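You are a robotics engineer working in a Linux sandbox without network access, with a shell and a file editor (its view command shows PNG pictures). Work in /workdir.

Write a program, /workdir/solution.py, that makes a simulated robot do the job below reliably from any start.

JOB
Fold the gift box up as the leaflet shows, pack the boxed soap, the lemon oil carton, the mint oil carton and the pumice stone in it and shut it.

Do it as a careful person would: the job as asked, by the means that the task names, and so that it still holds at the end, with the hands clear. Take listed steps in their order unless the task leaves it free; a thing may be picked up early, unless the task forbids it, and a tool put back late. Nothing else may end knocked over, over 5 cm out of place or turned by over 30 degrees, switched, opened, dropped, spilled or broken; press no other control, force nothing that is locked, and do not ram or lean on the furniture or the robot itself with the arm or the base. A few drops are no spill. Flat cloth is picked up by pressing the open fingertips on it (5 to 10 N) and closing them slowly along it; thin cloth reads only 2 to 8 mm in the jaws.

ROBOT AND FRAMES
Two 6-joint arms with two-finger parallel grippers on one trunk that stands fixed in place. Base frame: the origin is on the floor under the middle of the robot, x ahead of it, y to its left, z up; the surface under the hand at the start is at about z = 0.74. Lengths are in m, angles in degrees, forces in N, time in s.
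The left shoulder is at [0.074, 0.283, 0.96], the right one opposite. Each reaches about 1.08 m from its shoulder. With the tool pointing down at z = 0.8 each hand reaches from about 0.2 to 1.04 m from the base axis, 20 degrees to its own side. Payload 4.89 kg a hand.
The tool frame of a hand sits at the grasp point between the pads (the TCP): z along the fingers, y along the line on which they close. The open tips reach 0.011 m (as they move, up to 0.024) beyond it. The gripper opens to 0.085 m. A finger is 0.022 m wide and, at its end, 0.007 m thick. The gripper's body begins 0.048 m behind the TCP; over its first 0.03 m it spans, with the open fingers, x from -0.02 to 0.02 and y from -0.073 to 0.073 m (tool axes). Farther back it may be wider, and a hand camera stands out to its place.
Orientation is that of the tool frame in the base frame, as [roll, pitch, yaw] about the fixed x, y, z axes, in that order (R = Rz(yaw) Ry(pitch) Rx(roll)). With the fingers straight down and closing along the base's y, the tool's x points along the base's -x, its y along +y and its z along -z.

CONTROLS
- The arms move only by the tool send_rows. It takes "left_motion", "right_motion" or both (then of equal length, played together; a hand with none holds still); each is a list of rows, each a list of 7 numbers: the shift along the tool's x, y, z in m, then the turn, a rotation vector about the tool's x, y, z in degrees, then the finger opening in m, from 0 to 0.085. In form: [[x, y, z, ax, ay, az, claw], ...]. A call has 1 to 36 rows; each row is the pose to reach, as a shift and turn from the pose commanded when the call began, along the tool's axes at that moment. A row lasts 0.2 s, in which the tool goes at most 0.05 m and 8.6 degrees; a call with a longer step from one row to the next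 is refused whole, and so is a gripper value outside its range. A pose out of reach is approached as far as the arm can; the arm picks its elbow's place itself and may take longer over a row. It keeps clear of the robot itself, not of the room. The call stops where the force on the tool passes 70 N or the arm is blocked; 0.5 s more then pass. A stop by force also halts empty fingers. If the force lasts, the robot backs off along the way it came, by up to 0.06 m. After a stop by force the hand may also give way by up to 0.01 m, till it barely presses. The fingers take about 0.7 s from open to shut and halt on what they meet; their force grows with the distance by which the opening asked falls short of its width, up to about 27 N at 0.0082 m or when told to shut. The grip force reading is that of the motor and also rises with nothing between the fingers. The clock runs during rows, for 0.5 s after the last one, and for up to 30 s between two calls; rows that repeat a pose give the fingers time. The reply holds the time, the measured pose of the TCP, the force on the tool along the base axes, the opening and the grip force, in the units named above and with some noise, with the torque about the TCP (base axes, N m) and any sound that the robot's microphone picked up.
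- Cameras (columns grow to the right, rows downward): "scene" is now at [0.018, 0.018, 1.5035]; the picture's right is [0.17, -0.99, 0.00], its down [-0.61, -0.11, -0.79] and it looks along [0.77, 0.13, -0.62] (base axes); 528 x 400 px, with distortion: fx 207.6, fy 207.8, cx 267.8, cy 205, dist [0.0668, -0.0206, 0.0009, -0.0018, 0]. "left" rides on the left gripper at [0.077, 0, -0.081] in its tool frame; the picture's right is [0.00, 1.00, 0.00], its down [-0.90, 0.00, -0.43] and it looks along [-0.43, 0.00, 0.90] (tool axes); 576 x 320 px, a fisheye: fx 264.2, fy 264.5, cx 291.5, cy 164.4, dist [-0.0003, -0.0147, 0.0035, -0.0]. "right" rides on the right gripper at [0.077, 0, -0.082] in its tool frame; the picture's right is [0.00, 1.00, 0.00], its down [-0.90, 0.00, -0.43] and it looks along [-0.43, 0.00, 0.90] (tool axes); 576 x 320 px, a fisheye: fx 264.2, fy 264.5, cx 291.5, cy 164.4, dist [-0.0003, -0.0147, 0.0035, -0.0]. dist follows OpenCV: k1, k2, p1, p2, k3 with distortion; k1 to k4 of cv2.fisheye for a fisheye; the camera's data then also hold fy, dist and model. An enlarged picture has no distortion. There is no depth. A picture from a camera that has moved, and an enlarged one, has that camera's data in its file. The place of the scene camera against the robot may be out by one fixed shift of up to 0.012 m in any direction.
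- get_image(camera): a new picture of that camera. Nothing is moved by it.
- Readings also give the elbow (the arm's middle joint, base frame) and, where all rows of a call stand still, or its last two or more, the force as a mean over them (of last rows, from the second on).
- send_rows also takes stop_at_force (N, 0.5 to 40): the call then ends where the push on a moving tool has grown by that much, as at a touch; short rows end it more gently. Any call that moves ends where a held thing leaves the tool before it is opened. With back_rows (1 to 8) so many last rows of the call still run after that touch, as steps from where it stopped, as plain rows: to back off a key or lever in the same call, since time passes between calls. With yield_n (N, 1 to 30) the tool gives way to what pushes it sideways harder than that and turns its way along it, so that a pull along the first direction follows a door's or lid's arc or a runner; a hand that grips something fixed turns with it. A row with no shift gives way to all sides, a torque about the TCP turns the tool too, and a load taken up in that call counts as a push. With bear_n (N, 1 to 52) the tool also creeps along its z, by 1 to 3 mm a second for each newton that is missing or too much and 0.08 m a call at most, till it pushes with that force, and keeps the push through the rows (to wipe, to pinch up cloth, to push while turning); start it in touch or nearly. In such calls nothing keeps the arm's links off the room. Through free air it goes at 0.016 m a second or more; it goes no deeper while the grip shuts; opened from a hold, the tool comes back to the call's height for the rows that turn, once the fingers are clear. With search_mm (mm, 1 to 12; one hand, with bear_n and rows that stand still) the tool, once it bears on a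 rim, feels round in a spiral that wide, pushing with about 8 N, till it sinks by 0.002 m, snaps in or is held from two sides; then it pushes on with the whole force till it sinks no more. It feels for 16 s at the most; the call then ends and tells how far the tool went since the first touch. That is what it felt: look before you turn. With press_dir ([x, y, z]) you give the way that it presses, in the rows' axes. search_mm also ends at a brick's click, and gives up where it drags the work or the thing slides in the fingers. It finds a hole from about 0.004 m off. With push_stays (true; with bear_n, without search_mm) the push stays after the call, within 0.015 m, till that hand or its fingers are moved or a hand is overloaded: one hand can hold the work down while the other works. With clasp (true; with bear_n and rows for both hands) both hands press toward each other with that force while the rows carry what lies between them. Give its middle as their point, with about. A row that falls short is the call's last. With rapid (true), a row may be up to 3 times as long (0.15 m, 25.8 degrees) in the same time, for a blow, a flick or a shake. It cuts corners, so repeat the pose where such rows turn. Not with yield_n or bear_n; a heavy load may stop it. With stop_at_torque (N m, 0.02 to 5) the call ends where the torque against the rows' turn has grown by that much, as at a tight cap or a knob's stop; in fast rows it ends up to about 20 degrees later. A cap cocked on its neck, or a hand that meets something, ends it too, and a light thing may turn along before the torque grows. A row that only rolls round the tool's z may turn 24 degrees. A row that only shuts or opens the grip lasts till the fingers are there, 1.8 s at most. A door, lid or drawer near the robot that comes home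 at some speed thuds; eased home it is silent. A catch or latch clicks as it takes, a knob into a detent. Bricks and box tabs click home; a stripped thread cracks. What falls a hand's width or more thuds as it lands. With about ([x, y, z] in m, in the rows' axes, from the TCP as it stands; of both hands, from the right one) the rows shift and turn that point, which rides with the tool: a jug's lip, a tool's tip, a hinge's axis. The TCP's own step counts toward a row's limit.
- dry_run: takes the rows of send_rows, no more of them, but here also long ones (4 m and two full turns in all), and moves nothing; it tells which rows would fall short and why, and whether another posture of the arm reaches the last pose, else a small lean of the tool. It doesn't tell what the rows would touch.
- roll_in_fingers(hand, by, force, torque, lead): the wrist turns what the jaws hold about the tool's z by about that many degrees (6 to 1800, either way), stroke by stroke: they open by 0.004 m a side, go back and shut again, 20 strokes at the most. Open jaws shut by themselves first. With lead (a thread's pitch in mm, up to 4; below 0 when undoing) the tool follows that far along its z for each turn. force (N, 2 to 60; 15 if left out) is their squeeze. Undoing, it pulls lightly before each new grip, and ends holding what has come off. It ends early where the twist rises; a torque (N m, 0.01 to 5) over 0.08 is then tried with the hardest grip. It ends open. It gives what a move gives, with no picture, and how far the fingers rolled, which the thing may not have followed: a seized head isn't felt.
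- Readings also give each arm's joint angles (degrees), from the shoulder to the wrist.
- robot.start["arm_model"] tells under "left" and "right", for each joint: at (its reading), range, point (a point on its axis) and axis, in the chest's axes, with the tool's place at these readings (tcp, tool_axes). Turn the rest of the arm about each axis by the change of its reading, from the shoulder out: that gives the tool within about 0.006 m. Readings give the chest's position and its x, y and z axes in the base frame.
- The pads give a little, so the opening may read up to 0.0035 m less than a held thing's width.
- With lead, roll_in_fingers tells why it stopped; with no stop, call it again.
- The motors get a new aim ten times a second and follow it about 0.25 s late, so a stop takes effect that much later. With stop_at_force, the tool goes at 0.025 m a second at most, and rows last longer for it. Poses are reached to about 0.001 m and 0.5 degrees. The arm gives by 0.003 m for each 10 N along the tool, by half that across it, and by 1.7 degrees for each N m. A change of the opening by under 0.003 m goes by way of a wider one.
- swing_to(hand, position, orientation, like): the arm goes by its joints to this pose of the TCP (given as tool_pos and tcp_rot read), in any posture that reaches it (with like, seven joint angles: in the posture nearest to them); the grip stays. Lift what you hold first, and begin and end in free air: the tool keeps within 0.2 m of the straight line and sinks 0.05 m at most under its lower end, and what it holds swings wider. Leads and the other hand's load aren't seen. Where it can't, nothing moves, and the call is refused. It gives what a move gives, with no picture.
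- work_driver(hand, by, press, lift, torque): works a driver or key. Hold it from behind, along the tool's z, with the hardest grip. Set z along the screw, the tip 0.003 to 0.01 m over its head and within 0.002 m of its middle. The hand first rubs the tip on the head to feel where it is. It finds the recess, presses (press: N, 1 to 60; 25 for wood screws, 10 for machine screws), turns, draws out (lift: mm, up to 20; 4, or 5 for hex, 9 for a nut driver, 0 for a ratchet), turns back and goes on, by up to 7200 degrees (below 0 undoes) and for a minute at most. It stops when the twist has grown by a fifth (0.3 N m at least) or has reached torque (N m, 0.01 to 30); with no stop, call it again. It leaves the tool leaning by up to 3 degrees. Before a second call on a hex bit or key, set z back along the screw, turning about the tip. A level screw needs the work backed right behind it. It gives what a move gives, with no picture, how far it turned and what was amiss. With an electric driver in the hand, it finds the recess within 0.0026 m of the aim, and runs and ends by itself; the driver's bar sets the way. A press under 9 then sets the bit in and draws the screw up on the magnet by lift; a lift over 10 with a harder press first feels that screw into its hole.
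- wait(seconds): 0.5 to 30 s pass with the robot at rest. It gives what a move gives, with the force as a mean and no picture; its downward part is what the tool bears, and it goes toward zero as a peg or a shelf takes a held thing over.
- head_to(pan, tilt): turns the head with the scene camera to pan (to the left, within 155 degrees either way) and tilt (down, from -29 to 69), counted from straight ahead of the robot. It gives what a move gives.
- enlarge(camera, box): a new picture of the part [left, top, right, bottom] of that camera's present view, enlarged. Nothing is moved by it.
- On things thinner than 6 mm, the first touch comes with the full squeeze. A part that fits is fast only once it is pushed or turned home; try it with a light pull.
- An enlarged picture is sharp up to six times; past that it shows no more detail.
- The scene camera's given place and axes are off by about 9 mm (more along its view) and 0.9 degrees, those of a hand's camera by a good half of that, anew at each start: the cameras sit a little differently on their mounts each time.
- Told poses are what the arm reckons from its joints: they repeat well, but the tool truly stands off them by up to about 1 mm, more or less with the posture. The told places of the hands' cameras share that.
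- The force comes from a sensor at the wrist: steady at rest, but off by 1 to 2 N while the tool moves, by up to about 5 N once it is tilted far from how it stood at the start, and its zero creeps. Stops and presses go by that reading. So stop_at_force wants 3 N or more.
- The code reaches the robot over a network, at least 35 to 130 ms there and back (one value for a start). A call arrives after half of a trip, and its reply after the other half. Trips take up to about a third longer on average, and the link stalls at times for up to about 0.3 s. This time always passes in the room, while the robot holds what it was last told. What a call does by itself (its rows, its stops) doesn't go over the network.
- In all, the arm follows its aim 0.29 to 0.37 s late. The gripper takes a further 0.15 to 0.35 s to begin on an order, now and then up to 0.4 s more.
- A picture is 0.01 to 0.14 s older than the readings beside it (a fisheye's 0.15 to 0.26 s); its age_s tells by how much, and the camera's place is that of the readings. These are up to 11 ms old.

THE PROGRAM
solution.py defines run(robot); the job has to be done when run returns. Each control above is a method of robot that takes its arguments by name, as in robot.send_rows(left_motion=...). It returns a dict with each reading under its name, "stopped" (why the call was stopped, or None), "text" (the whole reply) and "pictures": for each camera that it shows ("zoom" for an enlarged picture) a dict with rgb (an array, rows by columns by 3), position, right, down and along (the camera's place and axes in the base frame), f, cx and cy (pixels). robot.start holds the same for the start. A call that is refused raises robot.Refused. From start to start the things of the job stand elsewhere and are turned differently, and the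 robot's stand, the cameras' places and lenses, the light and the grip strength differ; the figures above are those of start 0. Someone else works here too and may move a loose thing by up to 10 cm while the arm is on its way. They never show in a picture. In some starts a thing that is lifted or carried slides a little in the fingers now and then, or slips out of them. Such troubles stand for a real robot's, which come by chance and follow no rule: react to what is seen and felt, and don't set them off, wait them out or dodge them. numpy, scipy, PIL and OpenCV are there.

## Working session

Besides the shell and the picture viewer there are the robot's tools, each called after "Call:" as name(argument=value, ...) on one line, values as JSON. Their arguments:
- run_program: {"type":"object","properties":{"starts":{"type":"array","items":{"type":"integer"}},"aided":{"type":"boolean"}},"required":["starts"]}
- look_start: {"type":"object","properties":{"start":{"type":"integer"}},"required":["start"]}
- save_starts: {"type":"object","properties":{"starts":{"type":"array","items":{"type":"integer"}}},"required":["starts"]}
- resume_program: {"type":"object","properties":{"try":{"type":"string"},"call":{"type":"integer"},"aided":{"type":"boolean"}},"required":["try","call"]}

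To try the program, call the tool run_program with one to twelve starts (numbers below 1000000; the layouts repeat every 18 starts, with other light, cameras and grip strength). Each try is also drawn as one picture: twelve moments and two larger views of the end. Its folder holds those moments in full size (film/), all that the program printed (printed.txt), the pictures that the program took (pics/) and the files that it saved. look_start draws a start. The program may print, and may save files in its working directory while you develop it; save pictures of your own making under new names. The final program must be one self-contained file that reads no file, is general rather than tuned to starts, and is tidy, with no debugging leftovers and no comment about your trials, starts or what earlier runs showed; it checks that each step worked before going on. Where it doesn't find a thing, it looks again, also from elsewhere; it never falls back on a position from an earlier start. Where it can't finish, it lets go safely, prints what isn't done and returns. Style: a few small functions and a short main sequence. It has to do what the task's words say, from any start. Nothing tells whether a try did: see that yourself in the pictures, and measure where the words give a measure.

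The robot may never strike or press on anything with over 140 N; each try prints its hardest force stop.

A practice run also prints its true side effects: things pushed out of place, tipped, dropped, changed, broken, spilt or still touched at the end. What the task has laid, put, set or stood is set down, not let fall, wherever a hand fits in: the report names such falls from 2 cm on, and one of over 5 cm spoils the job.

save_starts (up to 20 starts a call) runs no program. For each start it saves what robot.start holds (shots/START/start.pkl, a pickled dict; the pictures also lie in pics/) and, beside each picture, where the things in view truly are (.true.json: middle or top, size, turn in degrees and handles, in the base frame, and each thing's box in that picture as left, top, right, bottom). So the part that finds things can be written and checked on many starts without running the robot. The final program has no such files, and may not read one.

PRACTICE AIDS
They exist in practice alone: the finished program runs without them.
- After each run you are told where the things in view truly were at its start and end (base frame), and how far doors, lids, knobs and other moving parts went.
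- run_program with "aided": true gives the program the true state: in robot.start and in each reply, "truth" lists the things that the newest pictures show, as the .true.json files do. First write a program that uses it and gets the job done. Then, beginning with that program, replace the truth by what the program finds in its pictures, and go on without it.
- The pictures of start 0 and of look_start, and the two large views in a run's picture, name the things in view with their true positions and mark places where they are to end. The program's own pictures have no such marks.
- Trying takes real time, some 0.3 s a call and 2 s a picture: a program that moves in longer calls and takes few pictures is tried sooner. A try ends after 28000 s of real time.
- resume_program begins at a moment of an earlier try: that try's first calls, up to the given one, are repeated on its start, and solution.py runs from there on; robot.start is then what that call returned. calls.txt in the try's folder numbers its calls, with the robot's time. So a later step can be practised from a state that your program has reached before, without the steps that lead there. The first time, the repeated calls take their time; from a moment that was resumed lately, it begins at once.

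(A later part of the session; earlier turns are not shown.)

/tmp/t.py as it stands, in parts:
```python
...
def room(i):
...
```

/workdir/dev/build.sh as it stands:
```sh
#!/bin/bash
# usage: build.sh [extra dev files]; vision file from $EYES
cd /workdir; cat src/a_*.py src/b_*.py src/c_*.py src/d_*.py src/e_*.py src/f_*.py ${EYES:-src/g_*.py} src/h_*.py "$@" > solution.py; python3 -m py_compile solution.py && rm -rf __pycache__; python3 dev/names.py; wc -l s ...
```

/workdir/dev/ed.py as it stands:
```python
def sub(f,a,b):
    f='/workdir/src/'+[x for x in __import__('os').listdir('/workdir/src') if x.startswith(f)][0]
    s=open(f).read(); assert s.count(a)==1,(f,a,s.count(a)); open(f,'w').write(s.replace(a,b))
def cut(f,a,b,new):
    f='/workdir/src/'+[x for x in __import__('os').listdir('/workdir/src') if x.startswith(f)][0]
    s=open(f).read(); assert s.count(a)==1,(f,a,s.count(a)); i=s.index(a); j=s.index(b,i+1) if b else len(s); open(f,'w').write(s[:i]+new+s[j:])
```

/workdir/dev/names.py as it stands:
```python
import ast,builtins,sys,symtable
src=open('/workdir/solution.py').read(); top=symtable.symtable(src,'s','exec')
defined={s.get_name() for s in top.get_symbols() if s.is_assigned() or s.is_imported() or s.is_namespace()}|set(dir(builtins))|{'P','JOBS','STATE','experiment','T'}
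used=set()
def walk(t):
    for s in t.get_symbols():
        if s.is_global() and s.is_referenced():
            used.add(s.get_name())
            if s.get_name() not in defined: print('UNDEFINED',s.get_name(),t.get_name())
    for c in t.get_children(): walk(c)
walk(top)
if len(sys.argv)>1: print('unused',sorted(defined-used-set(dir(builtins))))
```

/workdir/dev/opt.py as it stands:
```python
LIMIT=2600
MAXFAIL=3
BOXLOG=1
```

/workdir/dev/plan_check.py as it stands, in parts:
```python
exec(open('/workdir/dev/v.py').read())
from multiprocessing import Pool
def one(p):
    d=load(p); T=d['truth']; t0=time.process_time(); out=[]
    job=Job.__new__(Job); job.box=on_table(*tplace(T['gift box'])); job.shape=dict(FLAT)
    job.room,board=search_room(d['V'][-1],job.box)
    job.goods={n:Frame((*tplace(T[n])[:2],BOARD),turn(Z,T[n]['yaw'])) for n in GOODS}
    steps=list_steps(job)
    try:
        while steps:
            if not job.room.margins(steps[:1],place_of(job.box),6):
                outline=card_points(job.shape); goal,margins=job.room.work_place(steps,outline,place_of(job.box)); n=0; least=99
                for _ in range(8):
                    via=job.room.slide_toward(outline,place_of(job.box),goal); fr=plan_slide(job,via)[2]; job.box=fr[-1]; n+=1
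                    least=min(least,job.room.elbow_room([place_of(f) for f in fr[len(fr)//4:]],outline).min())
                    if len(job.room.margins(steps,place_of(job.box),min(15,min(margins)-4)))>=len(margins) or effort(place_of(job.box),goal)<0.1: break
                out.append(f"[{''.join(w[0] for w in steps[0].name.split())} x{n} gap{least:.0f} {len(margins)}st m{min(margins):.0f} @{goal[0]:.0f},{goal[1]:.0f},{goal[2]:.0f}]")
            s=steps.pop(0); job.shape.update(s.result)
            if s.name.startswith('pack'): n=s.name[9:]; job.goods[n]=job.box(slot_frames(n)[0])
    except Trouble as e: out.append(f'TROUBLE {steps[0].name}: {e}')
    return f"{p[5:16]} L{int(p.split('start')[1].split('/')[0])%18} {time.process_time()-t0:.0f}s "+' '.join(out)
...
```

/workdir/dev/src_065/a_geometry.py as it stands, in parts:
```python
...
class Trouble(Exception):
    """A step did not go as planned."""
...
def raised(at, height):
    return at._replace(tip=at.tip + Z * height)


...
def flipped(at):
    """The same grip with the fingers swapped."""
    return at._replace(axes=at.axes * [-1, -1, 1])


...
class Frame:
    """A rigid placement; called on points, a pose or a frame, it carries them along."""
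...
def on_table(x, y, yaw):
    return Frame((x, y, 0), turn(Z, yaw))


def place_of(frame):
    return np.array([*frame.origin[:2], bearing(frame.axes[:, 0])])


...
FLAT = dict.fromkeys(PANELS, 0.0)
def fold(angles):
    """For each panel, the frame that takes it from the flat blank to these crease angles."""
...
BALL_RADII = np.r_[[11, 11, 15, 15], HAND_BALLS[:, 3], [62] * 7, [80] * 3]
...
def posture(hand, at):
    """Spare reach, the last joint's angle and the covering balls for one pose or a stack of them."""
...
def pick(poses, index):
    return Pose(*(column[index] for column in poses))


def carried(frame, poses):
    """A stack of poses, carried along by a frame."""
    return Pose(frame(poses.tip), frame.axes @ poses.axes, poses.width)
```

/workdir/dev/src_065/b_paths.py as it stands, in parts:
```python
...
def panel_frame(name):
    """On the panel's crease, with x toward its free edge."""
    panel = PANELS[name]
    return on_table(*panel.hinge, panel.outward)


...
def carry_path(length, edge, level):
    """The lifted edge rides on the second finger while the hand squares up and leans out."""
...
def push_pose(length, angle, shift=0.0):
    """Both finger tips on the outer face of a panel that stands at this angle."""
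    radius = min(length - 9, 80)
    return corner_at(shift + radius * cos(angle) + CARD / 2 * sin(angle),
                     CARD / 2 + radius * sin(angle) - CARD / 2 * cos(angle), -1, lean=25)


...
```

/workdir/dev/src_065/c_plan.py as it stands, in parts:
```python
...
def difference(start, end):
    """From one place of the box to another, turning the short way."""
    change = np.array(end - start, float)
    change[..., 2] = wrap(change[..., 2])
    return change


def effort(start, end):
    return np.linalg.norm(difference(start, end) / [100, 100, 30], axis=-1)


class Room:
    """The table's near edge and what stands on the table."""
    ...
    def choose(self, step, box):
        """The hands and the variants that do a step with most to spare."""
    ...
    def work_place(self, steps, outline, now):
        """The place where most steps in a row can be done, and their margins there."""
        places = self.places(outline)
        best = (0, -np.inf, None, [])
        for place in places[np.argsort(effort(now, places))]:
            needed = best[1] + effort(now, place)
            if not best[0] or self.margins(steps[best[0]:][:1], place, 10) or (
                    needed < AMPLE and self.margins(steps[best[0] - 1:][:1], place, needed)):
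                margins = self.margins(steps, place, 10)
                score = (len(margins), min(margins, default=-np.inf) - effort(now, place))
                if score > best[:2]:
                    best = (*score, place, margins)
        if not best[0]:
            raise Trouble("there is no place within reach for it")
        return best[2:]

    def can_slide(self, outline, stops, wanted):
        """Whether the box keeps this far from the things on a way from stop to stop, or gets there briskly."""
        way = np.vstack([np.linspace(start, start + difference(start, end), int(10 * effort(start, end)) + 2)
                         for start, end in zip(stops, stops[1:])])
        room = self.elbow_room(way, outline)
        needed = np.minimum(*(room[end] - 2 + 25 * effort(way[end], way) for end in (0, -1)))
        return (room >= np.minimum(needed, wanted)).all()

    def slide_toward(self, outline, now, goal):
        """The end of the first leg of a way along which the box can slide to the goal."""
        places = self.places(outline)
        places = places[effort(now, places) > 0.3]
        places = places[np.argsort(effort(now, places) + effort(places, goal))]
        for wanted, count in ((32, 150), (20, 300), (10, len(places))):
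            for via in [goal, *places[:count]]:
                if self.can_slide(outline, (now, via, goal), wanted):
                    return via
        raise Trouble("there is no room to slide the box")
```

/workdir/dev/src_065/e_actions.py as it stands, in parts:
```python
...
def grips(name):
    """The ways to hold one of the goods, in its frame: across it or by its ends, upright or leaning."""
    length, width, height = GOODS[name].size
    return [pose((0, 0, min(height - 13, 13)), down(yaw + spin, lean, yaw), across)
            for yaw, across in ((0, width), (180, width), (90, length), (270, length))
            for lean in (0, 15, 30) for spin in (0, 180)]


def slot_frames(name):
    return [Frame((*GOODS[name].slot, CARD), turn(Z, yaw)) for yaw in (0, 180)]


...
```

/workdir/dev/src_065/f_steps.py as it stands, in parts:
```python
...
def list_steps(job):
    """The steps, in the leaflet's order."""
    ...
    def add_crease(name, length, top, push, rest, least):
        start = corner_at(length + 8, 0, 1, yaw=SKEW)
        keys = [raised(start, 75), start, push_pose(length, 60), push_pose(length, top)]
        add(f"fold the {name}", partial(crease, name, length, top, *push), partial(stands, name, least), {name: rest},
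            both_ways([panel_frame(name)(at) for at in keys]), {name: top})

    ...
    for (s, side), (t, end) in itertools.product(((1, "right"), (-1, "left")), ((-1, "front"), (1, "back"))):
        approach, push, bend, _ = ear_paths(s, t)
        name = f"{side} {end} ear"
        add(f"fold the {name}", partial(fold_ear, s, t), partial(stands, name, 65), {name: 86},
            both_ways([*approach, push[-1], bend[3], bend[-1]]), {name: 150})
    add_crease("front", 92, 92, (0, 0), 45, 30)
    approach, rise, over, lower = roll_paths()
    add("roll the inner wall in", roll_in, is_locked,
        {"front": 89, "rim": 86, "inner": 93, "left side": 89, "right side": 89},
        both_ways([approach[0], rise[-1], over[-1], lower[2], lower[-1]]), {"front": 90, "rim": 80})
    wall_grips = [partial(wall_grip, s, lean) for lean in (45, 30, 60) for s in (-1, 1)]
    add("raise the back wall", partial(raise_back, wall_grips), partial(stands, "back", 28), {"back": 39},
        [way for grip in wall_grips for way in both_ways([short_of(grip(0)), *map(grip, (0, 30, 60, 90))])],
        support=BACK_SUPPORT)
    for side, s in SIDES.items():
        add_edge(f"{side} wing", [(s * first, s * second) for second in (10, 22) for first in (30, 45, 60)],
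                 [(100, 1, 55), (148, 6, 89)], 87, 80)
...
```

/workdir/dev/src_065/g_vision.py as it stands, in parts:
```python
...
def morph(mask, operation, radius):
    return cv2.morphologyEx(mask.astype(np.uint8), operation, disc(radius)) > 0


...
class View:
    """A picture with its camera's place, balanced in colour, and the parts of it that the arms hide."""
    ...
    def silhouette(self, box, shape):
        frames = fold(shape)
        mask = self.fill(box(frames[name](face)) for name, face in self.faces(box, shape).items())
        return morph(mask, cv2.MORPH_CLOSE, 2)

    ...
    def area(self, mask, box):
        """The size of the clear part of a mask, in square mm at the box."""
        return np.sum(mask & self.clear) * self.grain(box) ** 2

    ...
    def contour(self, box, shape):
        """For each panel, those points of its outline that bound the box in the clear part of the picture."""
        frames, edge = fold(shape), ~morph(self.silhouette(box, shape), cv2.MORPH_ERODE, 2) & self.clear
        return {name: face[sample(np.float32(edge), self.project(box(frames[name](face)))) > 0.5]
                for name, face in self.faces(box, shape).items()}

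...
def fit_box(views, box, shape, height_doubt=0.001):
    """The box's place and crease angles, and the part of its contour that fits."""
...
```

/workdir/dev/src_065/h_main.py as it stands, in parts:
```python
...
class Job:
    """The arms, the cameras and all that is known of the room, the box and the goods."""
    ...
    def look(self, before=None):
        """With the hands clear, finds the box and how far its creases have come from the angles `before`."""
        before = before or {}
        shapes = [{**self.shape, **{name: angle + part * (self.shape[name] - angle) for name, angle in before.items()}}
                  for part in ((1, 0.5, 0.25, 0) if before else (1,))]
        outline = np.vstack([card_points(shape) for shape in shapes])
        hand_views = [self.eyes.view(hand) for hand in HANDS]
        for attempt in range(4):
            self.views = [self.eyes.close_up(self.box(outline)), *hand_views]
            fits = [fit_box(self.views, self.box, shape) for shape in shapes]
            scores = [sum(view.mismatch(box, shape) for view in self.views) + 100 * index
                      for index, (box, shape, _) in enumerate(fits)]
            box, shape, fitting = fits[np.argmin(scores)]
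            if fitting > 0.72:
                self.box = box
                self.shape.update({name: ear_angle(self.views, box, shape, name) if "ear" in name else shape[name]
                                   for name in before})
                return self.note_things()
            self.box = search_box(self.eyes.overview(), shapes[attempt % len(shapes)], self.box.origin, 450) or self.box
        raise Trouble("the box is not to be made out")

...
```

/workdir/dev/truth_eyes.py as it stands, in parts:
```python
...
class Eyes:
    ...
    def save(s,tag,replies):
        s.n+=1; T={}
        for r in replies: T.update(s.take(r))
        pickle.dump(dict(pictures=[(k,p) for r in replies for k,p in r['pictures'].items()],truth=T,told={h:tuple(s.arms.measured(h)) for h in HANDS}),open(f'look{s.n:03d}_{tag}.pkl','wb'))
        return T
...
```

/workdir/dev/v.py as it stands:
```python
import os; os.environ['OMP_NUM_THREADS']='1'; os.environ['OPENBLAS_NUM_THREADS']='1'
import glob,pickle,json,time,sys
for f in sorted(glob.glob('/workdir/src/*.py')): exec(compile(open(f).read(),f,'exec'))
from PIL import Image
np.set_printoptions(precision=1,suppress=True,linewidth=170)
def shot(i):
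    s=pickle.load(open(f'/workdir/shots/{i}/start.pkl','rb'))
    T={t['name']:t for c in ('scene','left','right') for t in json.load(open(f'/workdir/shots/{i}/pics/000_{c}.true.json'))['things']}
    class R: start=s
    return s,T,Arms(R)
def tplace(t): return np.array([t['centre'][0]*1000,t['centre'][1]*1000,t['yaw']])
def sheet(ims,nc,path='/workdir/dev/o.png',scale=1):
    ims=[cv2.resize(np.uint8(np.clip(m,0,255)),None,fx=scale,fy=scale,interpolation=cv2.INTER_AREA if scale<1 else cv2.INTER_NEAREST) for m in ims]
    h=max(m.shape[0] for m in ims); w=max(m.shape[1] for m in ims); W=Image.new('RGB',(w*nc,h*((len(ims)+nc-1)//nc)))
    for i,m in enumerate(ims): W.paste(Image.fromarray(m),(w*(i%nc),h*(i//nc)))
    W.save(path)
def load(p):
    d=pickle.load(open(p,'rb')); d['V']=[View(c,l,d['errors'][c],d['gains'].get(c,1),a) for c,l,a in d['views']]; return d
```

```bash
cd /workdir; cat > /tmp/s.py <<'EOF'
exec(open('/workdir/dev/v.py').read())
d=load('runs/065_start27/222_look.pkl')
box=on_table(*tplace(d['truth']['gift box'])); ims=[]
for v in d['V']:
    im=v.rgb.copy(); sil=v.silhouette(box,d['shape']); e=sil^morph(sil,cv2.MORPH_ERODE,1); im[e]=(255,0,0); im[~v.clear]*=0.5
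    ims.append(im); ims.append(np.repeat(v.card[...,None],3,2)*255.)
    print(v.camera,fit_box([v],box,d['shape'])[2])
sheet(ims,2,scale=0.8)
EOF
python3 /tmp/s.py; python3 - <<'EOF'
from PIL import Image
ims=[Image.open(f'/workdir/runs/065_start27/pics/{n}.png') for n in ('283_left','284_right','285_zoom','286_scene')]
W=Image.new('RGB',(1200,900))
for i,m in enumerate(ims): m.thumbnail((600,450)); W.paste(m,(600*(i%2),450*(i//2)))
W.save('/workdir/dev/o2.png')
EOF
grep -m1 TEXT runs/065_start34/log.txt | cut -c1-600
```

```text
scene 0.9625
left 0.975609756097561
right 0.7180094786729858
TEXT t: 287.1 | left_tool_pos: [0.8487, 0.2329, 0.7783] | left_tcp_rot: [171.0, -22.5, -164.1] | left_ft_force: [6.5, 3.3, 0.2] | left_ft_torque: [0.03, -0.18, 0.12] | left_width: 0.0412 | left_finger_force: 0.0 | left_joint angles: [4.1, 78.5, 0.0, 12.3, 66.6, 91.0, 18.4] | left_elbow: [0.475, 0.3829, 1.045] | left hand out of reach, approached as far as the arm can: row 7 (row 7: the arm would meet the other arm; short by 0.003 m and 2.0 degrees) | right_tool_pos: [0.675, 0.177, 0.7686] | right_tcp_rot: [179.6, 28.4, 16
```

View /workdir/dev/o.png

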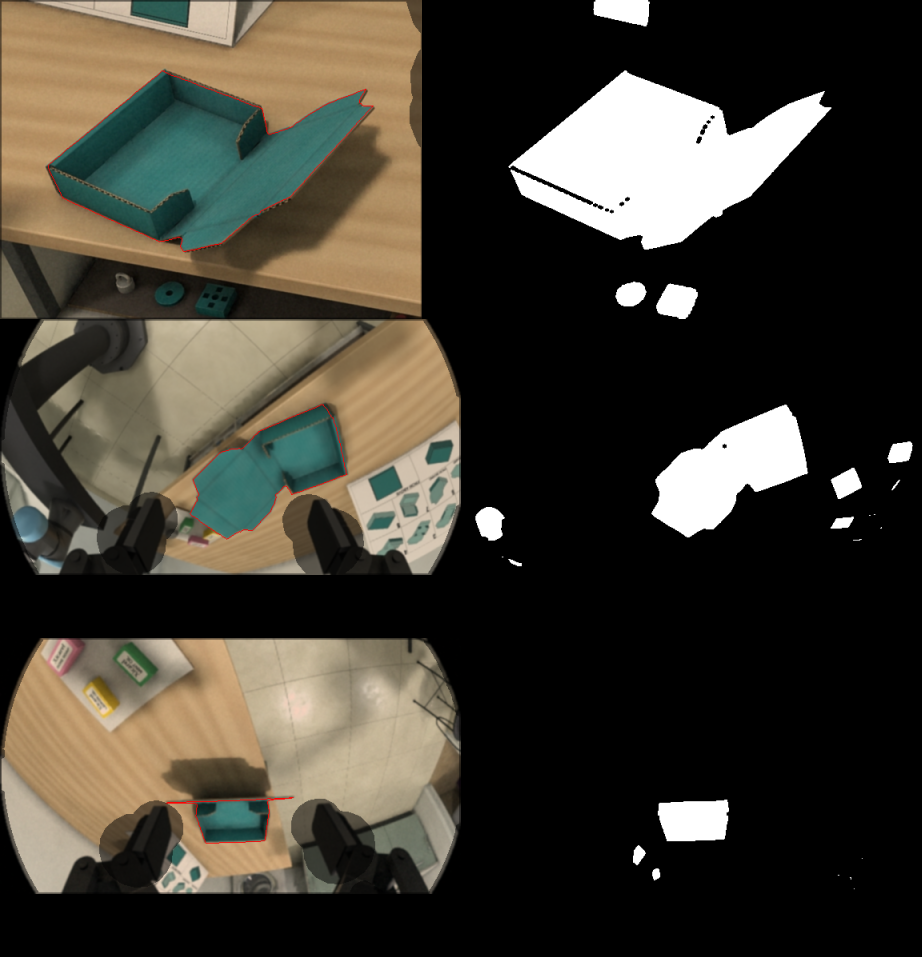

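```bash
cd /workdir; cat > /tmp/q2.py <<'EOF'
exec(open('/workdir/dev/v.py').read())
S=pickle.load(open('/workdir/runs/065_start34/102_state.pkl','rb'))
job=Job.__new__(Job); job.room=Room(*S['room']); job.box=on_table(*S['box']); job.shape=dict(FLAT); job.goods={n:Frame(*g) for n,g in S['goods'].items()}
steps=list_steps(job); s=steps[1]; c=job.room.choose(s,job.box); print(c)
hb=posture('right',carried(job.box,pick(s.helpers,c.helper))).balls
def rep(tag,at):
    sl,ro,b=posture('left',at); d=np.linalg.norm(b[:,None]-hb[0][None],axis=-1)-BALL_RADII[:,None]-BALL_RADII; i,j=np.unravel_index(d.argmin(),d.shape)
    print(tag,'slack %.0f gap %.0f'%(sl,d.min()),i,j,b[i],hb[0][j],'elbow',b[21])
for i in range(4): rep(f'key{i}',job.box(pick(s.leads,(c.lead,i))))
F=job.box(panel_frame('right side'))
for i,at in enumerate(carry_path(43.3,43.3,0)): rep(f'carry{i}',F(flipped(at)))
for a in (62,80,100,120,143): rep(f'push{a}',F(flipped(push_pose(43.3,a))))
print(hb[0][13:])
EOF
python3 /tmp/q2.py; grep TEXT runs/065_start34/log.txt | cut -c1-60,150-520 | head -8; grep -l TEXT runs/06[235]_*/log.txt
```

```text
Choice(margin=np.float64(20.266950620751118), hand='left', lead=np.int64(1), helper=np.int64(63))
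key0 slack 102 gap 79 10 12 [782.9 208.5 175.6] [673.2 176.7 114.2] elbow [397.1 390.7 477.3]
key1 slack 110 gap 62 14 13 [741.5 246.9 264.6] [563.6 197.  242.9] elbow [417.6 389.6 447.9]
key2 slack 32 gap 49 22 13 [451.3 272.5 377.5] [563.6 197.  242.9] elbow [454.4 400.4 377.5]
key3 slack 72 gap 37 10 12 [752.2 202.6 143.4] [673.2 176.7 114.2] elbow [430.  393.9 427.6]
carry0 slack 79 gap 57 10 12 [778.6 198.  110.4] [673.2 176.7 114.2] elbow [428.6 368.2 425.3]
carry1 slack 62 gap 64 10 12 [785.3 200.4 117.8] [673.2 176.7 114.2] elbow [437.4 370.9 409.4]
carry2 slack 44 gap 59 22 13 [435.2 246.  389.2] [563.6 197.  242.9] elbow [447.2 373.4 389.2]
carry3 slack 27 gap 33 22 13 [447.  248.2 362.9] [563.6 197.  242.9] elbow [457.9 375.8 362.9]
carry4 slack 10 gap -0 22 13 [460.1 250.3 324.1] [563.6 197.  242.9] elbow [470.  377.9 324.1]
carry5 slack -2 gap -35 22 15 [473.1 251.6 260.4] [527.8 165.8 227.2] elbow [482.4 379.3 260.4]
carry6 slack 2 gap -23 22 13 [469.2 254.2 288.6] [563.6 197.  242.9] elbow [477.8 381.9 288.6]
carry7 slack 9 gap -1 22 13 [464.1 259.  322.1] [563.6 197.  242.9] elbow [471.3 386.8 322.1]
carry8 slack 17 gap 18 22 13 [459.7 263.6 344.2] [563.6 197.  242.9] elbow [465.6 391.5 344.2]
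carry9 slack 25 gap 34 22 13 [455.3 268.  362.5] [563.6 197.  242.9] elbow [459.8 396.  362.5]
carry10 slack 33 gap 50 22 13 [450.8 272.3 378.5] [563.6 197.  242.9] elbow [454.  400.3 378.5]
push62 slack 33 gap 50 22 13 [450.5 272.3 379.2] [563.6 197.  242.9] elbow [453.7 400.3 379.2]
push80 slack 41 gap 65 22 13 [443.4 270.9 394.4] [563.6 197.  242.9] elbow [447.1 398.8 394.4]
push100 slack 52 gap 62 10 12 [772.9 210.  155.7] [673.2 176.7 114.2] elbow [440.  397.1 409.2]
push120 slack 62 gap 50 10 12 [762.2 206.2 152.1] [673.2 176.7 114.2] elbow [434.1 395.5 420.3]
push143 slack 72 gap 37 10 12 [752.2 202.6 143.4] [673.2 176.7 114.2] elbow [430.  393.9 427.6]
[[ 563.6  197.   242.9]
 [ 481.3  125.2  206.8]
 [ 527.8  165.8  227.2]
 [ 536.    84.1  211.5]
 [ 580.1   33.6  211.5]
 [ 519.3  -19.4  267.1]
 [ 458.4  -72.5  322.7]
 [ 397.6 -125.5  378.3]
 [ 330.2 -171.1  433.9]
 [ 246.1  -74.6  433.9]
 [ 163.  -147.   369.7]]
TEXT t: 287.1 | left_tool_pos: [0.8487, 0.2329, 0.7783] | le03, -0.18, 0.12] | left_width: 0.0412 | left_finger_force: 0.0 | left_joint angles: [4.1, 78.5, 0.0, 12.3, 66.6, 91.0, 18.4] | left_elbow: [0.475, 0.3829, 1.045] | left hand out of reach, approached as far as the arm can: row 7 (row 7: the arm would meet the other arm; short by 0.003 m and 2.0 degrees) | right_tool_pos: [0.675, 0.177, 0.7686] | right_tcp_rot: [179.6, 2
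TEXT t: 288.0 | left_tool_pos: [0.8471, 0.2318, 0.795] | lef0.04, -0.02, -0.05] | left_width: 0.0412 | left_finger_force: 0.0 | left_joint angles: [4.2, 78.5, 0.0, 9.8, 63.9, 91.0, 18.2] | left_elbow: [0.4749, 0.3822, 1.045] | left hand out of reach, approached as far as the arm can: row 1 (row 1: the arm would meet the other arm; short by 0.004 m and 0.0 degrees) | right_tool_pos: [0.6749, 0.177, 0.7686] | right_tcp_rot: [179.
TEXT t: 288.9 | left_tool_pos: [0.8479, 0.2276, 0.807] | lef0.0, -0.03, -0.03] | left_width: 0.082 | left_finger_force: 0.0 | left_joint angles: [4.5, 79.0, 0.0, 7.1, 62.0, 90.9, 17.9] | left_elbow: [0.4748, 0.3801, 1.0411] | left hand out of reach, approached as far as the arm can: row 1 (row 1: the arm would meet the other arm; short by 0.02 m and 0.0 degrees) | right_tool_pos: [0.6747, 0.1735, 0.7687] | right_tcp_rot: [179.4
TEXT t: 290.2 | left_tool_pos: [0.8485, 0.2295, 0.808] | lef.04, -0.09, -0.06] | left_width: 0.0852 | left_finger_force: 0.0 | left_joint angles: [4.4, 78.3, 0.0, 8.3, 62.7, 90.9, 17.9] | left_elbow: [0.4741, 0.3809, 1.0461] | left hand out of reach, approached as far as the arm can: row 1 (row 1: the arm would meet the other arm; short by 0.022 m and 0.0 degrees) | right_tool_pos: [0.6751, 0.1757, 0.7694] | right_tcp_rot: [-18
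TEXT t: 290.9 | left_tool_pos: [0.8486, 0.2296, 0.8073] | le[0.05, 0.0, -0.05] | left_width: 0.0852 | left_finger_force: 0.0 | left_joint angles: [4.3, 78.3, 0.0, 8.4, 62.8, 90.9, 17.9] | left_elbow: [0.4739, 0.381, 1.0469] | left hand out of reach, approached as far as the arm can: row 1 (row 1: the arm would meet the other arm; short by 0.021 m and 0.0 degrees) | right_tool_pos: [0.6753, 0.1756, 0.7691] | right_tcp_rot: [179.
TEXT t: 291.9 | left_tool_pos: [0.8485, 0.2295, 0.8074] | le[0.06, -0.03, -0.05] | left_width: 0.0852 | left_finger_force: 0.1 | left_joint angles: [4.3, 78.3, 0.0, 8.4, 62.8, 90.9, 17.9] | left_elbow: [0.4741, 0.381, 1.0459] | right_tool_pos: [0.6753, 0.1756, 0.7689] | right_tcp_rot: [179.9, 28.4, 169.8] | right_ft_force: [-2.0, -2.0, 7.1] | right_ft_torque: [0.08, -0.08, 0.03] | right_width: 0.0 | right_finger_force: 14.4 | r
TEXT t: 293.4 | left_tool_pos: [0.8487, 0.2296, 0.8073] | le[0.02, -0.07, -0.02] | left_width: 0.0852 | left_finger_force: 0.0 | left_joint angles: [4.3, 78.3, 0.0, 8.4, 62.8, 90.9, 17.9] | left_elbow: [0.4741, 0.381, 1.0459] | right_tool_pos: [0.6756, 0.1762, 0.7647] | right_tcp_rot: [-179.9, 28.0, 169.9] | right_ft_force: [-0.9, -0.5, 0.1] | right_ft_torque: [0.11, -0.14, 0.03] | right_width: 0.0852 | right_finger_force: 0.1 
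TEXT t: 294.4 | left_tool_pos: [0.8486, 0.2295, 0.8073] | le[0.03, -0.09, -0.05] | left_width: 0.0852 | left_finger_force: 0.1 | left_joint angles: [4.3, 78.3, 0.0, 8.4, 62.8, 90.9, 17.9] | left_elbow: [0.4741, 0.381, 1.0459] | right_tool_pos: [0.6756, 0.1762, 0.7648] | right_tcp_rot: [-179.9, 28.0, 169.9] | right_ft_force: [-0.5, -0.3, 0.0] | right_ft_torque: [0.09, -0.07, 0.02] | right_width: 0.0852 | right_finger_force: 0.0 
runs/062_start34/log.txt
runs/065_start34/log.txt
```

```bash
cd /workdir; cat > /tmp/e2.py <<'EOF'
exec(open('/workdir/dev/ed.py').read())
sub('g','''        """For each panel, those points of its outline that bound the box in the clear part of the picture."""
        frames, edge = fold(shape), ~morph(self.silhouette(box, shape), cv2.MORPH_ERODE, 2) & self.clear
''','''        """For each panel, those points of its outline that bound the box where it shows, and not just edge-on."""
        frames, core = fold(shape), morph(self.silhouette(box, shape), cv2.MORPH_ERODE, 2)
        edge = morph(core, cv2.MORPH_DILATE, 6) & ~core & self.clear
''')
sub('f','''keys = [raised(start, 75), start, push_pose(length, 60), push_pose(length, top)]''',
'''keys = [raised(start, 75), start, *carry_path(length, length, 0)[5::5], push_pose(length, top)]''')
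sub('c','''                if score > best[:2]:
''','''                if margins and score > best[:2] and self.detour(outline, now, place, places, 10, 150) is not None:
''')
cut('c','    def slide_toward',None,'''    def detour(self, outline, now, goal, places, wanted, count):
        """The end of the first leg of a way on which the box can slide to the goal, tried by so many places."""
        places = places[effort(now, places) > 0.3]
        places = places[np.argsort(effort(now, places) + effort(places, goal))]
        return next((via for via in [goal, *places[:count]] if self.can_slide(outline, (now, via, goal), wanted)), None)

    def slide_toward(self, outline, now, goal):
        """Where to slide the box first, on as roomy a way to the goal as there is."""
        places = self.places(outline)
        for wanted, count in ((32, 150), (20, 300), (10, len(places))):
            via = self.detour(outline, now, goal, places, wanted, count)
            if via is not None:
                return via
        raise Trouble("there is no room to slide the box")
''')
EOF
python3 /tmp/e2.py; dev/build.sh dev/opt.py dev/trace.py; python3 /tmp/s.py; (timeout 1500 python3 dev/plan_check.py > /tmp/plan.txt 2>&1 &); awk '/pack the boxed/{p=1} p' runs/064_start39/log.txt | cut -c1-190 | head -24; sed -n 260,400p src/g_vision.py
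```

```text
1888 solution.py
scene 0.9625
left 0.975609756097561
right 0.941717791411043
== #270 real 1294 cpu 77 pack the boxed soap 21 right 33 
     #271 740s n9 r -349.0 205.1 90.4 w84.7 F -0.1 0.8 -1.2    box 0.2 0.0 0.0
  good boxed soap right True [0.47 0.49] err -1.3 0.2 1.0 z 9.0
     #273 742s n3 r -348.3 206.2 59.0 w84.7 F -0.7 0.4 -1.1    box 0.2 0.0 0.0
     #274 744s n7 r -348.0 206.4 22.3 w84.7 F -0.1 0.2 -1.1    box 0.2 0.0 0.0
     #275 746s n5 r -348.0 206.5 22.5 w72.4 F -0.1 0.2 -0.3    box 0.2 0.0 0.0
     #276 747s n4 r -346.3 203.5 75.1 w72.4 F 0.4 -0.1 -2.3    box 0.2 0.0 0.0
     #277 754s n28 r -36.6 -23.0 74.9 w72.4 F -0.8 1.2 -2.6    box 0.2 0.0 0.0
  confirmed err 0.2 -0.1 0.3
     #279 755s n1 r -36.8 -23.1 69.8 w72.4 F -0.4 1.0 -1.9    box 0.2 0.0 0.0
     #280 758s n12 r -36.8 -23.5 10.2 w72.4 F -0.6 0.2 -1.0 stopped in row 12 (right hand): the force on the tool changed by as much as was asked; the commanded pose now    box -0.5 -0.7 0.0
     #281 760s n5 r -36.7 -23.5 10.3 w82.3 F -0.8 0.5 -1.1    box -1.9 -0.7 0.0
     #282 763s n7 r -37.5 -19.9 95.7 w82.3 F -0.4 1.1 -2.5    box -1.9 -0.7 0.0
     #283 766s n14 r -206.2 245.8 267.8 w85.3 F -0.3 0.3 -1.4    box -1.9 -0.7 0.0
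  look #286 at 779.8 226.9 134.1 err -1.2 -0.1 0.1 fit 0.97 fro=87/89 rim=87/86 inn=93/94 bac=37/34 fla=49/51 ls=92/90 lfe=84/90 lbe=87/85 lw=82/82 rs=90/89 rfe=81/90 rbe=90/85 rw=81/81
== #286 real 1324 cpu 78 pack the lemon oil carton 21 right 8 
     #287 772s n24 r -303.9 98.1 91.3 w85.3 F -1.0 1.0 -0.2    box -0.8 -0.9 0.0
  good lemon oil carton right True [0.56 0.56] err 0.7 2.2 -1.0 z 9.0
     #289 774s n3 r -304.4 95.2 57.5 w85.3 F -0.9 0.3 -0.1    box -0.8 -0.9 0.0
     #290 776s n6 r -304.1 95.4 21.1 w85.3 F -0.8 0.9 0.2    box -0.8 -0.9 0.0
     #291 778s n5 r -304.2 95.4 21.6 w68.0 F -1.0 1.0 0.8    box -0.8 -0.9 0.0
     #292 780s n4 r -306.3 94.8 73.2 w68.0 F -0.6 0.5 -1.1    box -0.8 -0.9 0.0
     #293 784s n18 r -40.7 32.6 72.4 w68.0 F -0.6 0.6 -1.0    box -0.8 -0.9 0.0
     #296 790s n18 r -306.5 94.5 79.3 w68.0 F -0.9 0.3 -1.1    box -0.8 -0.9 0.0
            board = whole_board(points[ndimage.binary_fill_holes(blob)], view.place.origin)
            obstacles += [board, board + Z * BOARD]
        else:
            rim = points[::2, ::2][(blob & ~morph(blob, cv2.MORPH_ERODE, 2))[::2, ::2]]
            obstacles += [rim + Z * height for height in range(0, 301, 20)]
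    if board is None:
        raise Trouble("the board with the goods is not in sight")
    return Room(normal, offset, np.vstack(obstacles)), board.mean(0) + Z * BOARD


def filled(mask):
    """A mask with each of its parts made convex."""
    closed = np.uint8(morph(mask, cv2.MORPH_CLOSE, 3))
    outlines, _ = cv2.findContours(closed, cv2.RETR_EXTERNAL, cv2.CHAIN_APPROX_SIMPLE)
    hulls = np.zeros(mask.shape, np.uint8)
    for outline in outlines:
        cv2.fillConvexPoly(hulls, cv2.convexHull(outline), 1)
    return hulls > 0


def is_good(rgb, name):
    """The pixels that have the colour of one of the goods, labels included."""
    red, green, blue = shares(rgb)
    lit = rgb.sum(-1) > 110
    yellow = np.where(rgb[..., 0] > 200, 0.135, 0.2)
    colours = {"boxed soap": (red - green > 0.09) & (blue > green - 0.025),
               "lemon oil carton": (green - blue > yellow) & (red > green),
               "mint oil carton": (green - blue > 0.11) & (green - red > 0.13)}
    cartons = {name: filled(colour & lit) for name, colour in colours.items()}
    if name in cartons:
        return cartons[name]
    grey = (abs(red - blue - 0.05) < 0.065) & (abs(red - green - 0.02) < 0.04) & lit
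    return grey & ~morph(np.any(list(cartons.values()), axis=0), cv2.MORPH_DILATE, 3)


def edge_ways(image, faint):
    """Edges as complex numbers: twice their direction, and a size that nears 1 above a `faint` contrast."""
    slopes = np.atleast_3d(cv2.Sobel(image, -1, 1, 0) + 1j * cv2.Sobel(image, -1, 0, 1)) / 8
    return np.sum(slopes ** 2, -1) / (np.sum(abs(slopes) ** 2, -1) + faint ** 2)


def likeness(name, yaw, foot):
    """How a good looks laid on the level of its top, with its sides down to `foot`.  Its top counts twice."""
    offsets = GRAIN * np.arange(-45, 46)
    points, good = np.dstack(np.meshgrid(offsets, offsets)), GOODS[name]
    layers = []
    for part in np.linspace(0, 1, 9):
        beyond = abs((points - part * foot) @ turn(Z, yaw)[:2, :2]) - np.array(good.size[:2]) / 2 + good.rounding
        outside = np.linalg.norm(beyond.clip(0), axis=-1) - good.rounding + good.bulge * (2 * part - 1) ** 2
        layers.append(np.clip(0.5 - outside / GRAIN, 0, 1))
    return layers[0] * (not good.bulge) + np.max(layers, axis=0)


def search_good(view, name, around, half, yaws):
    """The score and the frame of the best match for one of the goods near `around` and at its level."""
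    height, eye = GOODS[name].size[2], view.place.origin - around
    rgb, clear, points = view.plan_view(around + Z * height, half, GRAIN)
    edges, colour = edge_ways(np.log(rgb + 20), 0.05) * clear, np.float32(is_good(rgb, name) & clear)
    found = []
    for yaw in yaws:
        look = likeness(name, yaw, eye[:2] * height / eye[2])
        outline = edge_ways(look, 0.3)
        scores = correlate(edges, outline, "same").real * correlate(colour, look, "same")
        found.append((scores.max() / abs(outline).sum() / look.sum(), yaw, points.reshape(-1, 3)[scores.argmax()]))
    score, yaw, middle = max(found, key=lambda option: option[0])
    return score, Frame(middle - Z * height, turn(Z, yaw))


class Eyes:
    """Takes pictures, and knows how each camera sits on its mount and tints what it sees."""

    def __init__(self, robot, arms):
        self.robot, self.arms = robot, arms
        self.errors = dict.fromkeys(("scene", *HANDS), np.zeros(6))
        self.gains, self.wide = {}, None
        self.head = 1000 * np.array(robot.start["pictures"]["scene"]["position"]) - Z * TABLE

    def view(self, camera, picture=None):
        picture = picture or self.robot.get_image(camera=camera)["pictures"][camera]
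        gain = self.gains.get(camera, ROOM_COLOUR / np.median(picture["rgb"], (0, 1)) if camera == "scene" else 1)
        return View(camera, picture, self.errors[camera], gain, {hand: self.arms.balls(hand) for hand in HANDS})

    def renewed(self, view):
        """The same picture, with what has been learnt of its camera since."""
        return View(view.camera, view.lens, self.errors[view.camera], self.gains.get(view.camera, 1), view.arms)

    def overview(self):
        self.wide = self.view("scene")
        return self.wide

    def close_up(self, points):
        """An enlarged picture from the scene camera that takes these points in."""
        pixels, size = self.wide.project(points), np.array(self.wide.rgb.shape[1::-1])
        half = size * min(0.5, max((np.ptp(pixels, axis=0) + 22) / size) / 2)
        middle = np.clip((pixels.min(0) + pixels.max(0)) / 2, half, size - half)
        reply = self.robot.enlarge(camera="scene", box=[int(edge) for edge in (*middle - half, *middle + half)])
        return self.view("scene", reply["pictures"]["zoom"])

    def balanced(self, view, box):
        """The same picture, with its camera's tint taken out by the known colour of the card."""
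        blank = morph(view.silhouette(box, FLAT), cv2.MORPH_ERODE, 3) & view.clear
        if blank.any() and view.camera not in self.gains:
            self.gains[view.camera] = CARD_COLOUR / np.median(view.lens["rgb"][blank], axis=0)
        return self.renewed(view)

    def calibrate(self, views, box):
        """Fits the flat blank's place and the errors of all mounts to views from several sides."""
        def model(values):
            self.errors = dict(zip(self.errors, values[3:].reshape(-1, 6)))
            for view in views:
                view.place = view.told(mount(self.errors[view.camera]))
            return on_table(*values[:3]), FLAT
        spreads = [60, 60, 5] + [9, 9, 12, 0.9, 0.9, 0.9] + [5, 5, 6, 0.5, 0.5, 0.5] * 2
        values, fitting = fit_card(views, model, [*place_of(box), *np.zeros(18)], spreads,
                                   (30, 20, 12, 8, 4, 2, 1, 1, 1))
        return model(values)[0], fitting
```

```bash
cd /workdir; sed -n 292,297p runs/064_start39/calls.txt | cut -c1-200; ls runs/064_start39/pics | grep png | awk -F_ '$1>300 && $1<345' | tr '\n' ' '; grep -c . runs/064_start39/calls.txt; grep '!!' runs/064_start39/log.txt | cut -c1-100
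```

```text
292 779.5 s send_rows
293 783.8 s send_rows
294 783.9 s enlarge
295 785.5 s wait
296 789.9 s send_rows
297 790.8 s send_rows
312_left.png 313_right.png 314_zoom.png 316_right.png 322_zoom.png 329_left.png 330_right.png 331_zoom.png 333_right.png 339_zoom.png 359
!! pack the lemon oil carton: the box is no longer where it stood
!! pack the mint oil carton: the box is no longer where it stood
!! pack the mint oil carton: the box is no longer where it stood
```

```bash
cd /workdir; cat > /tmp/s2.py <<'EOF'
exec(open('/workdir/dev/v.py').read())
d=load('runs/064_start39/286_look.pkl'); box=on_table(*d['box']); shape=d['shape']
p='runs/064_start39/pics/322_zoom'; lens=json.load(open(p+'.json')); print({k:v for k,v in lens.items() if k!='things'}); lens['rgb']=np.array(Image.open(p+'.png').convert('RGB'))
arms=dict(d['views'][0][2])
g=grips('lemon oil carton')[4]
at=box(slot_frames('lemon oil carton')[0](raised(g,66))); arms['right']=posture('right',at).balls
v=View('scene',lens,d['errors']['scene'],d['gains']['scene'],arms)
b,s,f=fit_box([v],box,shape); print(f,place_of(b)-place_of(box),v.area(v.silhouette(box,shape),box))
im=v.rgb.copy(); sil=v.silhouette(box,shape); im[sil^morph(sil,cv2.MORPH_ERODE,1)]=(255,0,0); im[~v.clear]*=0.6
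sheet([im,np.repeat(v.card[...,None],3,2)*255.],2)
EOF
python3 /tmp/s2.py
```

```text
{'position': [0.0198, 0.0112, 1.5052], 'right': [0.1049, -0.9945, 0.0], 'down': [-0.6039, -0.0637, -0.7945], 'along': [0.7902, 0.0833, -0.6072], 'f': 1248.0, 'cx': 331.6, 'cy': 78.9, 'age_s': 0.024}
0.9270833333333334 [-1.   1.1  0.3] 27055.321909061855
```

View /workdir/dev/o.png

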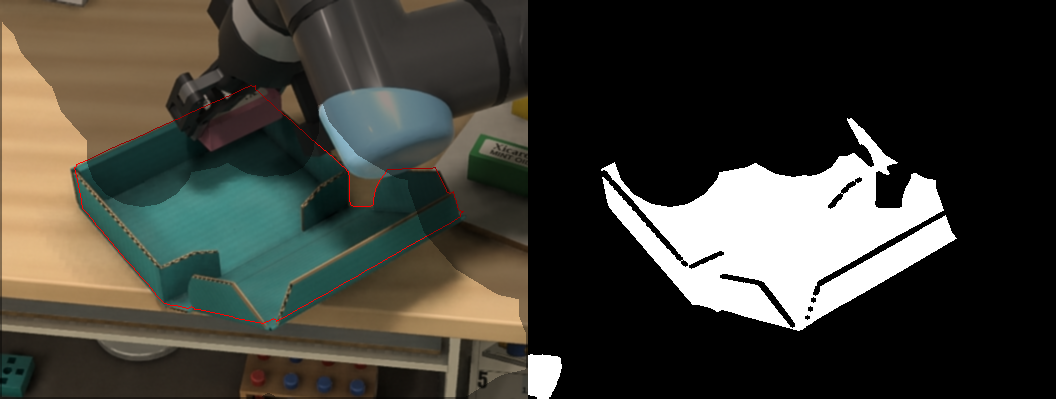

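```bash
cd /workdir; python3 - <<'EOF'
exec(open('/workdir/dev/ed.py').read())
sub('h','''                                   for name in before})''','''                                   for name in (*before, "back")})''')
EOF
dev/build.sh dev/opt.py dev/trace.py; cat /tmp/plan.txt; for s in 25 29 30 35 38 39 40 41; do grep -E '  look' runs/065_start$s/log.txt | awk '{for(i=1;i<=NF;i++) if($i=="fit") printf "%s ", $(i+1)} END{print ""}'; done; grep -h -A14 'fold the right wing' runs/065_start{29,39,40}/log.txt | grep -E 'rw=14' | cut -c1-120;  grep -h -A14 'fold the left wing' runs/065_start*/log.txt | grep -E 'lw=14' | cut -c1-120
```

```text
1888 solution.py
0.94 0.92 0.87 0.89 0.91 0.94 0.98 0.94 0.99 0.98 0.98 0.86 0.98 0.97 0.96 0.96 0.95 0.95 0.99 0.99 
0.97 0.91 0.94 0.97 0.99 0.99 0.97 1.00 0.99 0.90 0.93 0.94 0.92 0.95 0.95 0.93 0.94 0.93 0.95 0.93 
0.86 0.93 0.90 0.94 0.94 0.94 0.98 0.89 0.99 0.98 0.94 0.95 0.94 0.94 0.93 0.94 0.94 0.94 0.95 0.95 
0.86 0.93 0.94 0.89 0.91 0.94 0.95 0.97 0.97 0.97 0.98 0.93 0.95 0.95 0.95 0.95 0.95 0.95 0.95 0.96 0.94 
0.89 0.92 0.87 0.91 0.90 0.95 0.98 0.95 0.98 0.98 0.74 0.98 0.98 0.98 0.98 0.97 0.97 0.97 0.97 0.91 0.90 0.99 0.99 
1.00 0.88 0.87 0.94 0.89 0.91 0.93 0.96 0.99 0.96 0.97 0.99 0.99 0.97 0.99 0.95 0.95 0.97 0.98 0.96 0.98 0.97 0.98 0.98 0.97 0.98 0.99 
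0.83 0.91 0.86 0.89 0.91 0.94 0.97 0.93 0.99 0.97 0.98 0.98 0.96 0.97 0.95 0.95 0.93 0.93 0.93 0.96 0.94 
0.93 0.92 0.88 0.91 0.92 0.93 0.96 0.93 0.98 0.97 0.98 0.96 0.89 0.92 0.92 0.97 0.95 0.96 0.99 0.99 
     #228 635s n19 l 69.3 160.7 82.7 w3.2 F 5.3 2.4 -2.4   rw=146 box 0.3 -0.3 -0.0
     #286 749s n19 l 70.0 160.6 83.4 w3.1 F 4.0 1.1 -1.0   rw=146 box -0.3 -1.9 -0.0
     #231 672s n19 l 69.4 159.9 84.5 w3.2 F 9.1 0.6 -1.5   rw=146 box 0.6 1.4 -0.0
     #266 740s n19 l -68.8 158.8 83.9 w3.2 F 0.9 -5.2 -1.4   lw=147 box 0.5 -0.2 0.0
     #198 575s n19 l -69.0 160.3 83.0 w3.2 F -2.0 1.5 -2.0   lw=146 box 0.2 -0.5 0.0
     #236 683s n19 r -69.8 160.5 81.6 w3.2 F -5.9 -2.7 -1.1   lw=146 box 0.3 1.6 1.0
     #204 570s n19 l -67.9 159.5 82.9 w3.2 F 3.8 -2.2 -0.3   lw=146 box 1.0 -0.8 -0.0
     #205 635s n19 l -67.3 158.2 84.4 w3.2 F 2.0 -2.1 0.0   lw=146 box 2.7 -0.6 -0.0
     #215 617s n19 l -67.9 157.4 84.5 w3.1 F 2.9 -4.7 4.9   lw=146 box 1.7 -0.0 -0.0
     #210 644s n19 l -68.5 160.7 81.9 w3.3 F 2.1 -1.0 2.9   lw=147 box 0.2 -3.0 -0.0
     #263 687s n19 l -69.4 158.7 82.6 w3.1 F -4.7 -5.4 -0.9   lw=146 box 0.5 -3.0 -0.0
     #196 570s n19 l -69.1 158.7 84.8 w3.2 F -1.8 2.5 4.1   lw=146 box 0.2 2.2 -0.0
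     #193 551s n19 l -68.8 156.8 85.6 w3.1 F 1.3 -1.0 0.5   lw=147 box 0.0 2.6 0.0
```

View /workdir/runs/065_start41/film.png

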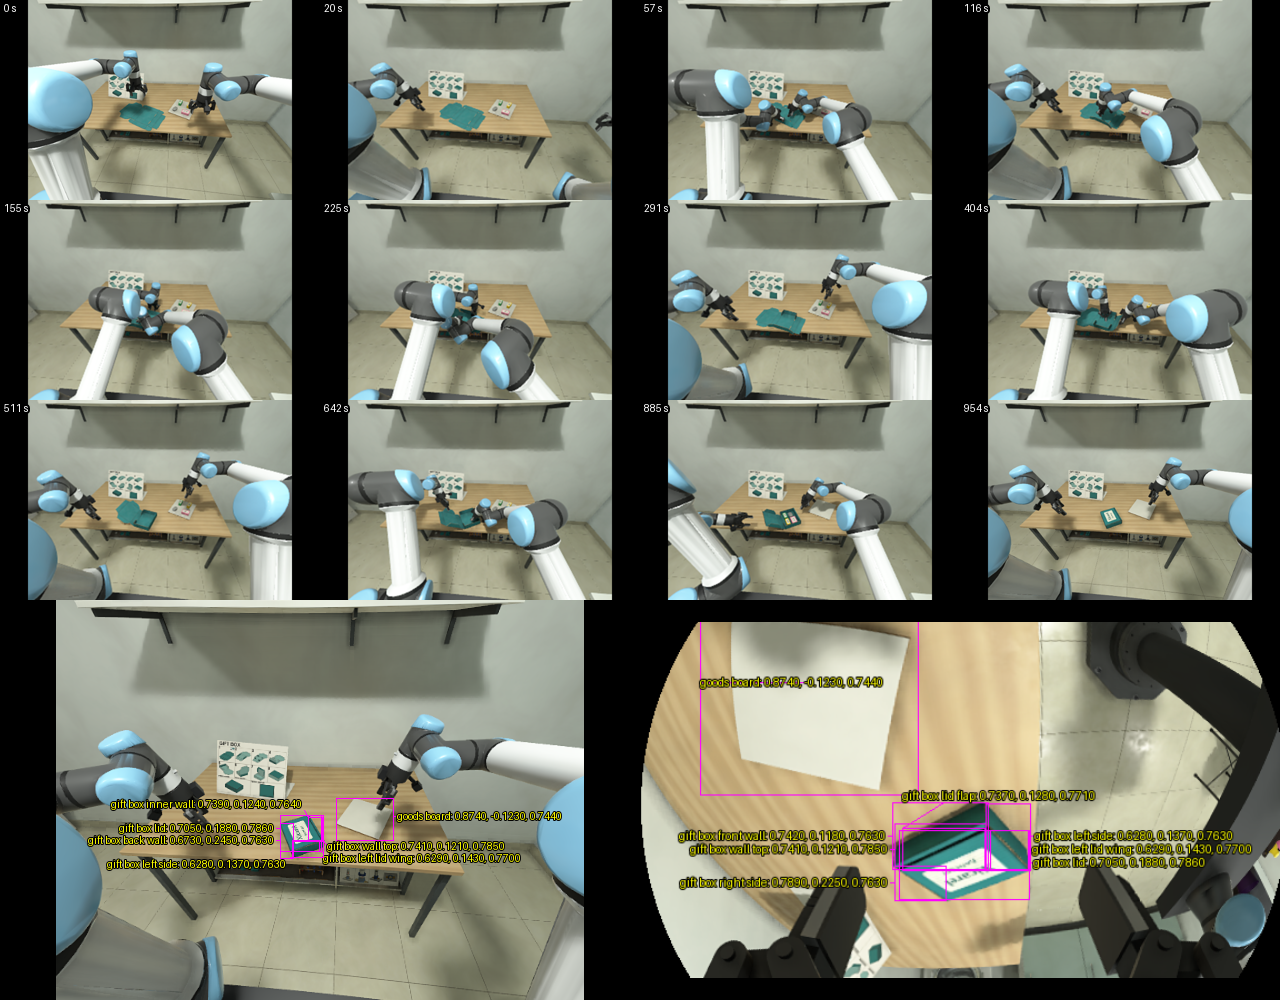

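```bash
cd /workdir; cat > /tmp/r.py <<'EOF'
exec(open('/workdir/dev/v.py').read())
ps=sorted(glob.glob('runs/065_start*/*_look.pkl'))[::2]+['runs/065_start38/'+os.path.basename(p) for p in glob.glob('runs/065_start38/2[0-3]*_look.pkl')]
R=[]
for p in ps:
    d=load(p); t=tplace(d['truth']['gift box'])
    b,s,f=fit_box(d['V'],on_table(*d['box']),d['shape']); e=difference(t,place_of(b)); e0=difference(t,np.array(d['box']))
    R.append((f,np.hypot(*e[:2]),np.hypot(*e0[:2]),abs(e[2]),abs(e0[2]),abs(s['back']-d['truth']['gift box back wall']['now']) if 'gift box back wall' in d['truth'] else 0))
    if f<0.85 or R[-1][1]>3.5: print(p,np.round(R[-1],2))
R=np.array(R); np.set_printoptions(precision=2); print(len(R),R.mean(0),R.max(0),R.min(0))
EOF
python3 /tmp/r.py; cat /tmp/plan.txt
```

```text
runs/065_start34/168_look.pkl [0.8 1.1 1.1 0.  0.  0. ]
runs/065_start38/196_look.pkl [0.7 2.1 2.1 0.5 0.5 0.1]
runs/065_start40/031_look.pkl [0.8 0.7 0.8 0.3 0.3 0. ]
115 [0.95 1.7  1.7  0.28 0.28 0.21] [1.   3.2  3.24 0.89 0.9  1.54] [0.74 0.07 0.07 0.   0.   0.  ]
062_start36 L0 51s [ftrs x1 gap59 9st m10 @682,229,-15] [ftrw x1 gap99 8st m30 @702,229,15]
060_start37 L1 68s [ftls x3 gap21 9st m20 @660,225,0] [ftlw x1 gap68 1st m30 @700,225,0] [ftrw x1 gap72 8st m30 @700,150,30]
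```

```bash
cd /workdir; sed -i "s#runs/065_start27/222_look.pkl#runs/065_start38/196_look.pkl#" /tmp/s.py; python3 /tmp/s.py; grep -B3 -A1 'look #196' runs/065_start38/log.txt | cut -c1-200
```

```text
scene 0.9695121951219512
left 0.5907335907335908
right 0.9912280701754386
     #191 597s n11 r 158.3 -197.6 32.6 w3.0 F 0.6 -0.0 0.5   bac=36 box 183.6 -110.0 1.0
     #192 600s n5 r 158.3 -197.6 32.6 w24.1 F 0.5 -0.4 0.1   bac=36 box 183.6 -110.0 0.0
     #193 605s n24 r -308.1 -71.9 257.4 w85.1 F -0.1 -0.1 0.1    box -2.2 -2.2 0.0
  look #196 at 821.4 73.4 59.5 err -1.6 1.4 -0.5 fit 0.74 fro=85/89 rim=86/86 inn=93/93 bac=36/36 ls=90/90 lfe=87/90 lbe=87/86 rs=88/89 rfe=84/90 rbe=84/84
== #196 real 1357 cpu 105 fold the left wing 21 left 6 -30.1 8.4 to -120 lean 28
```

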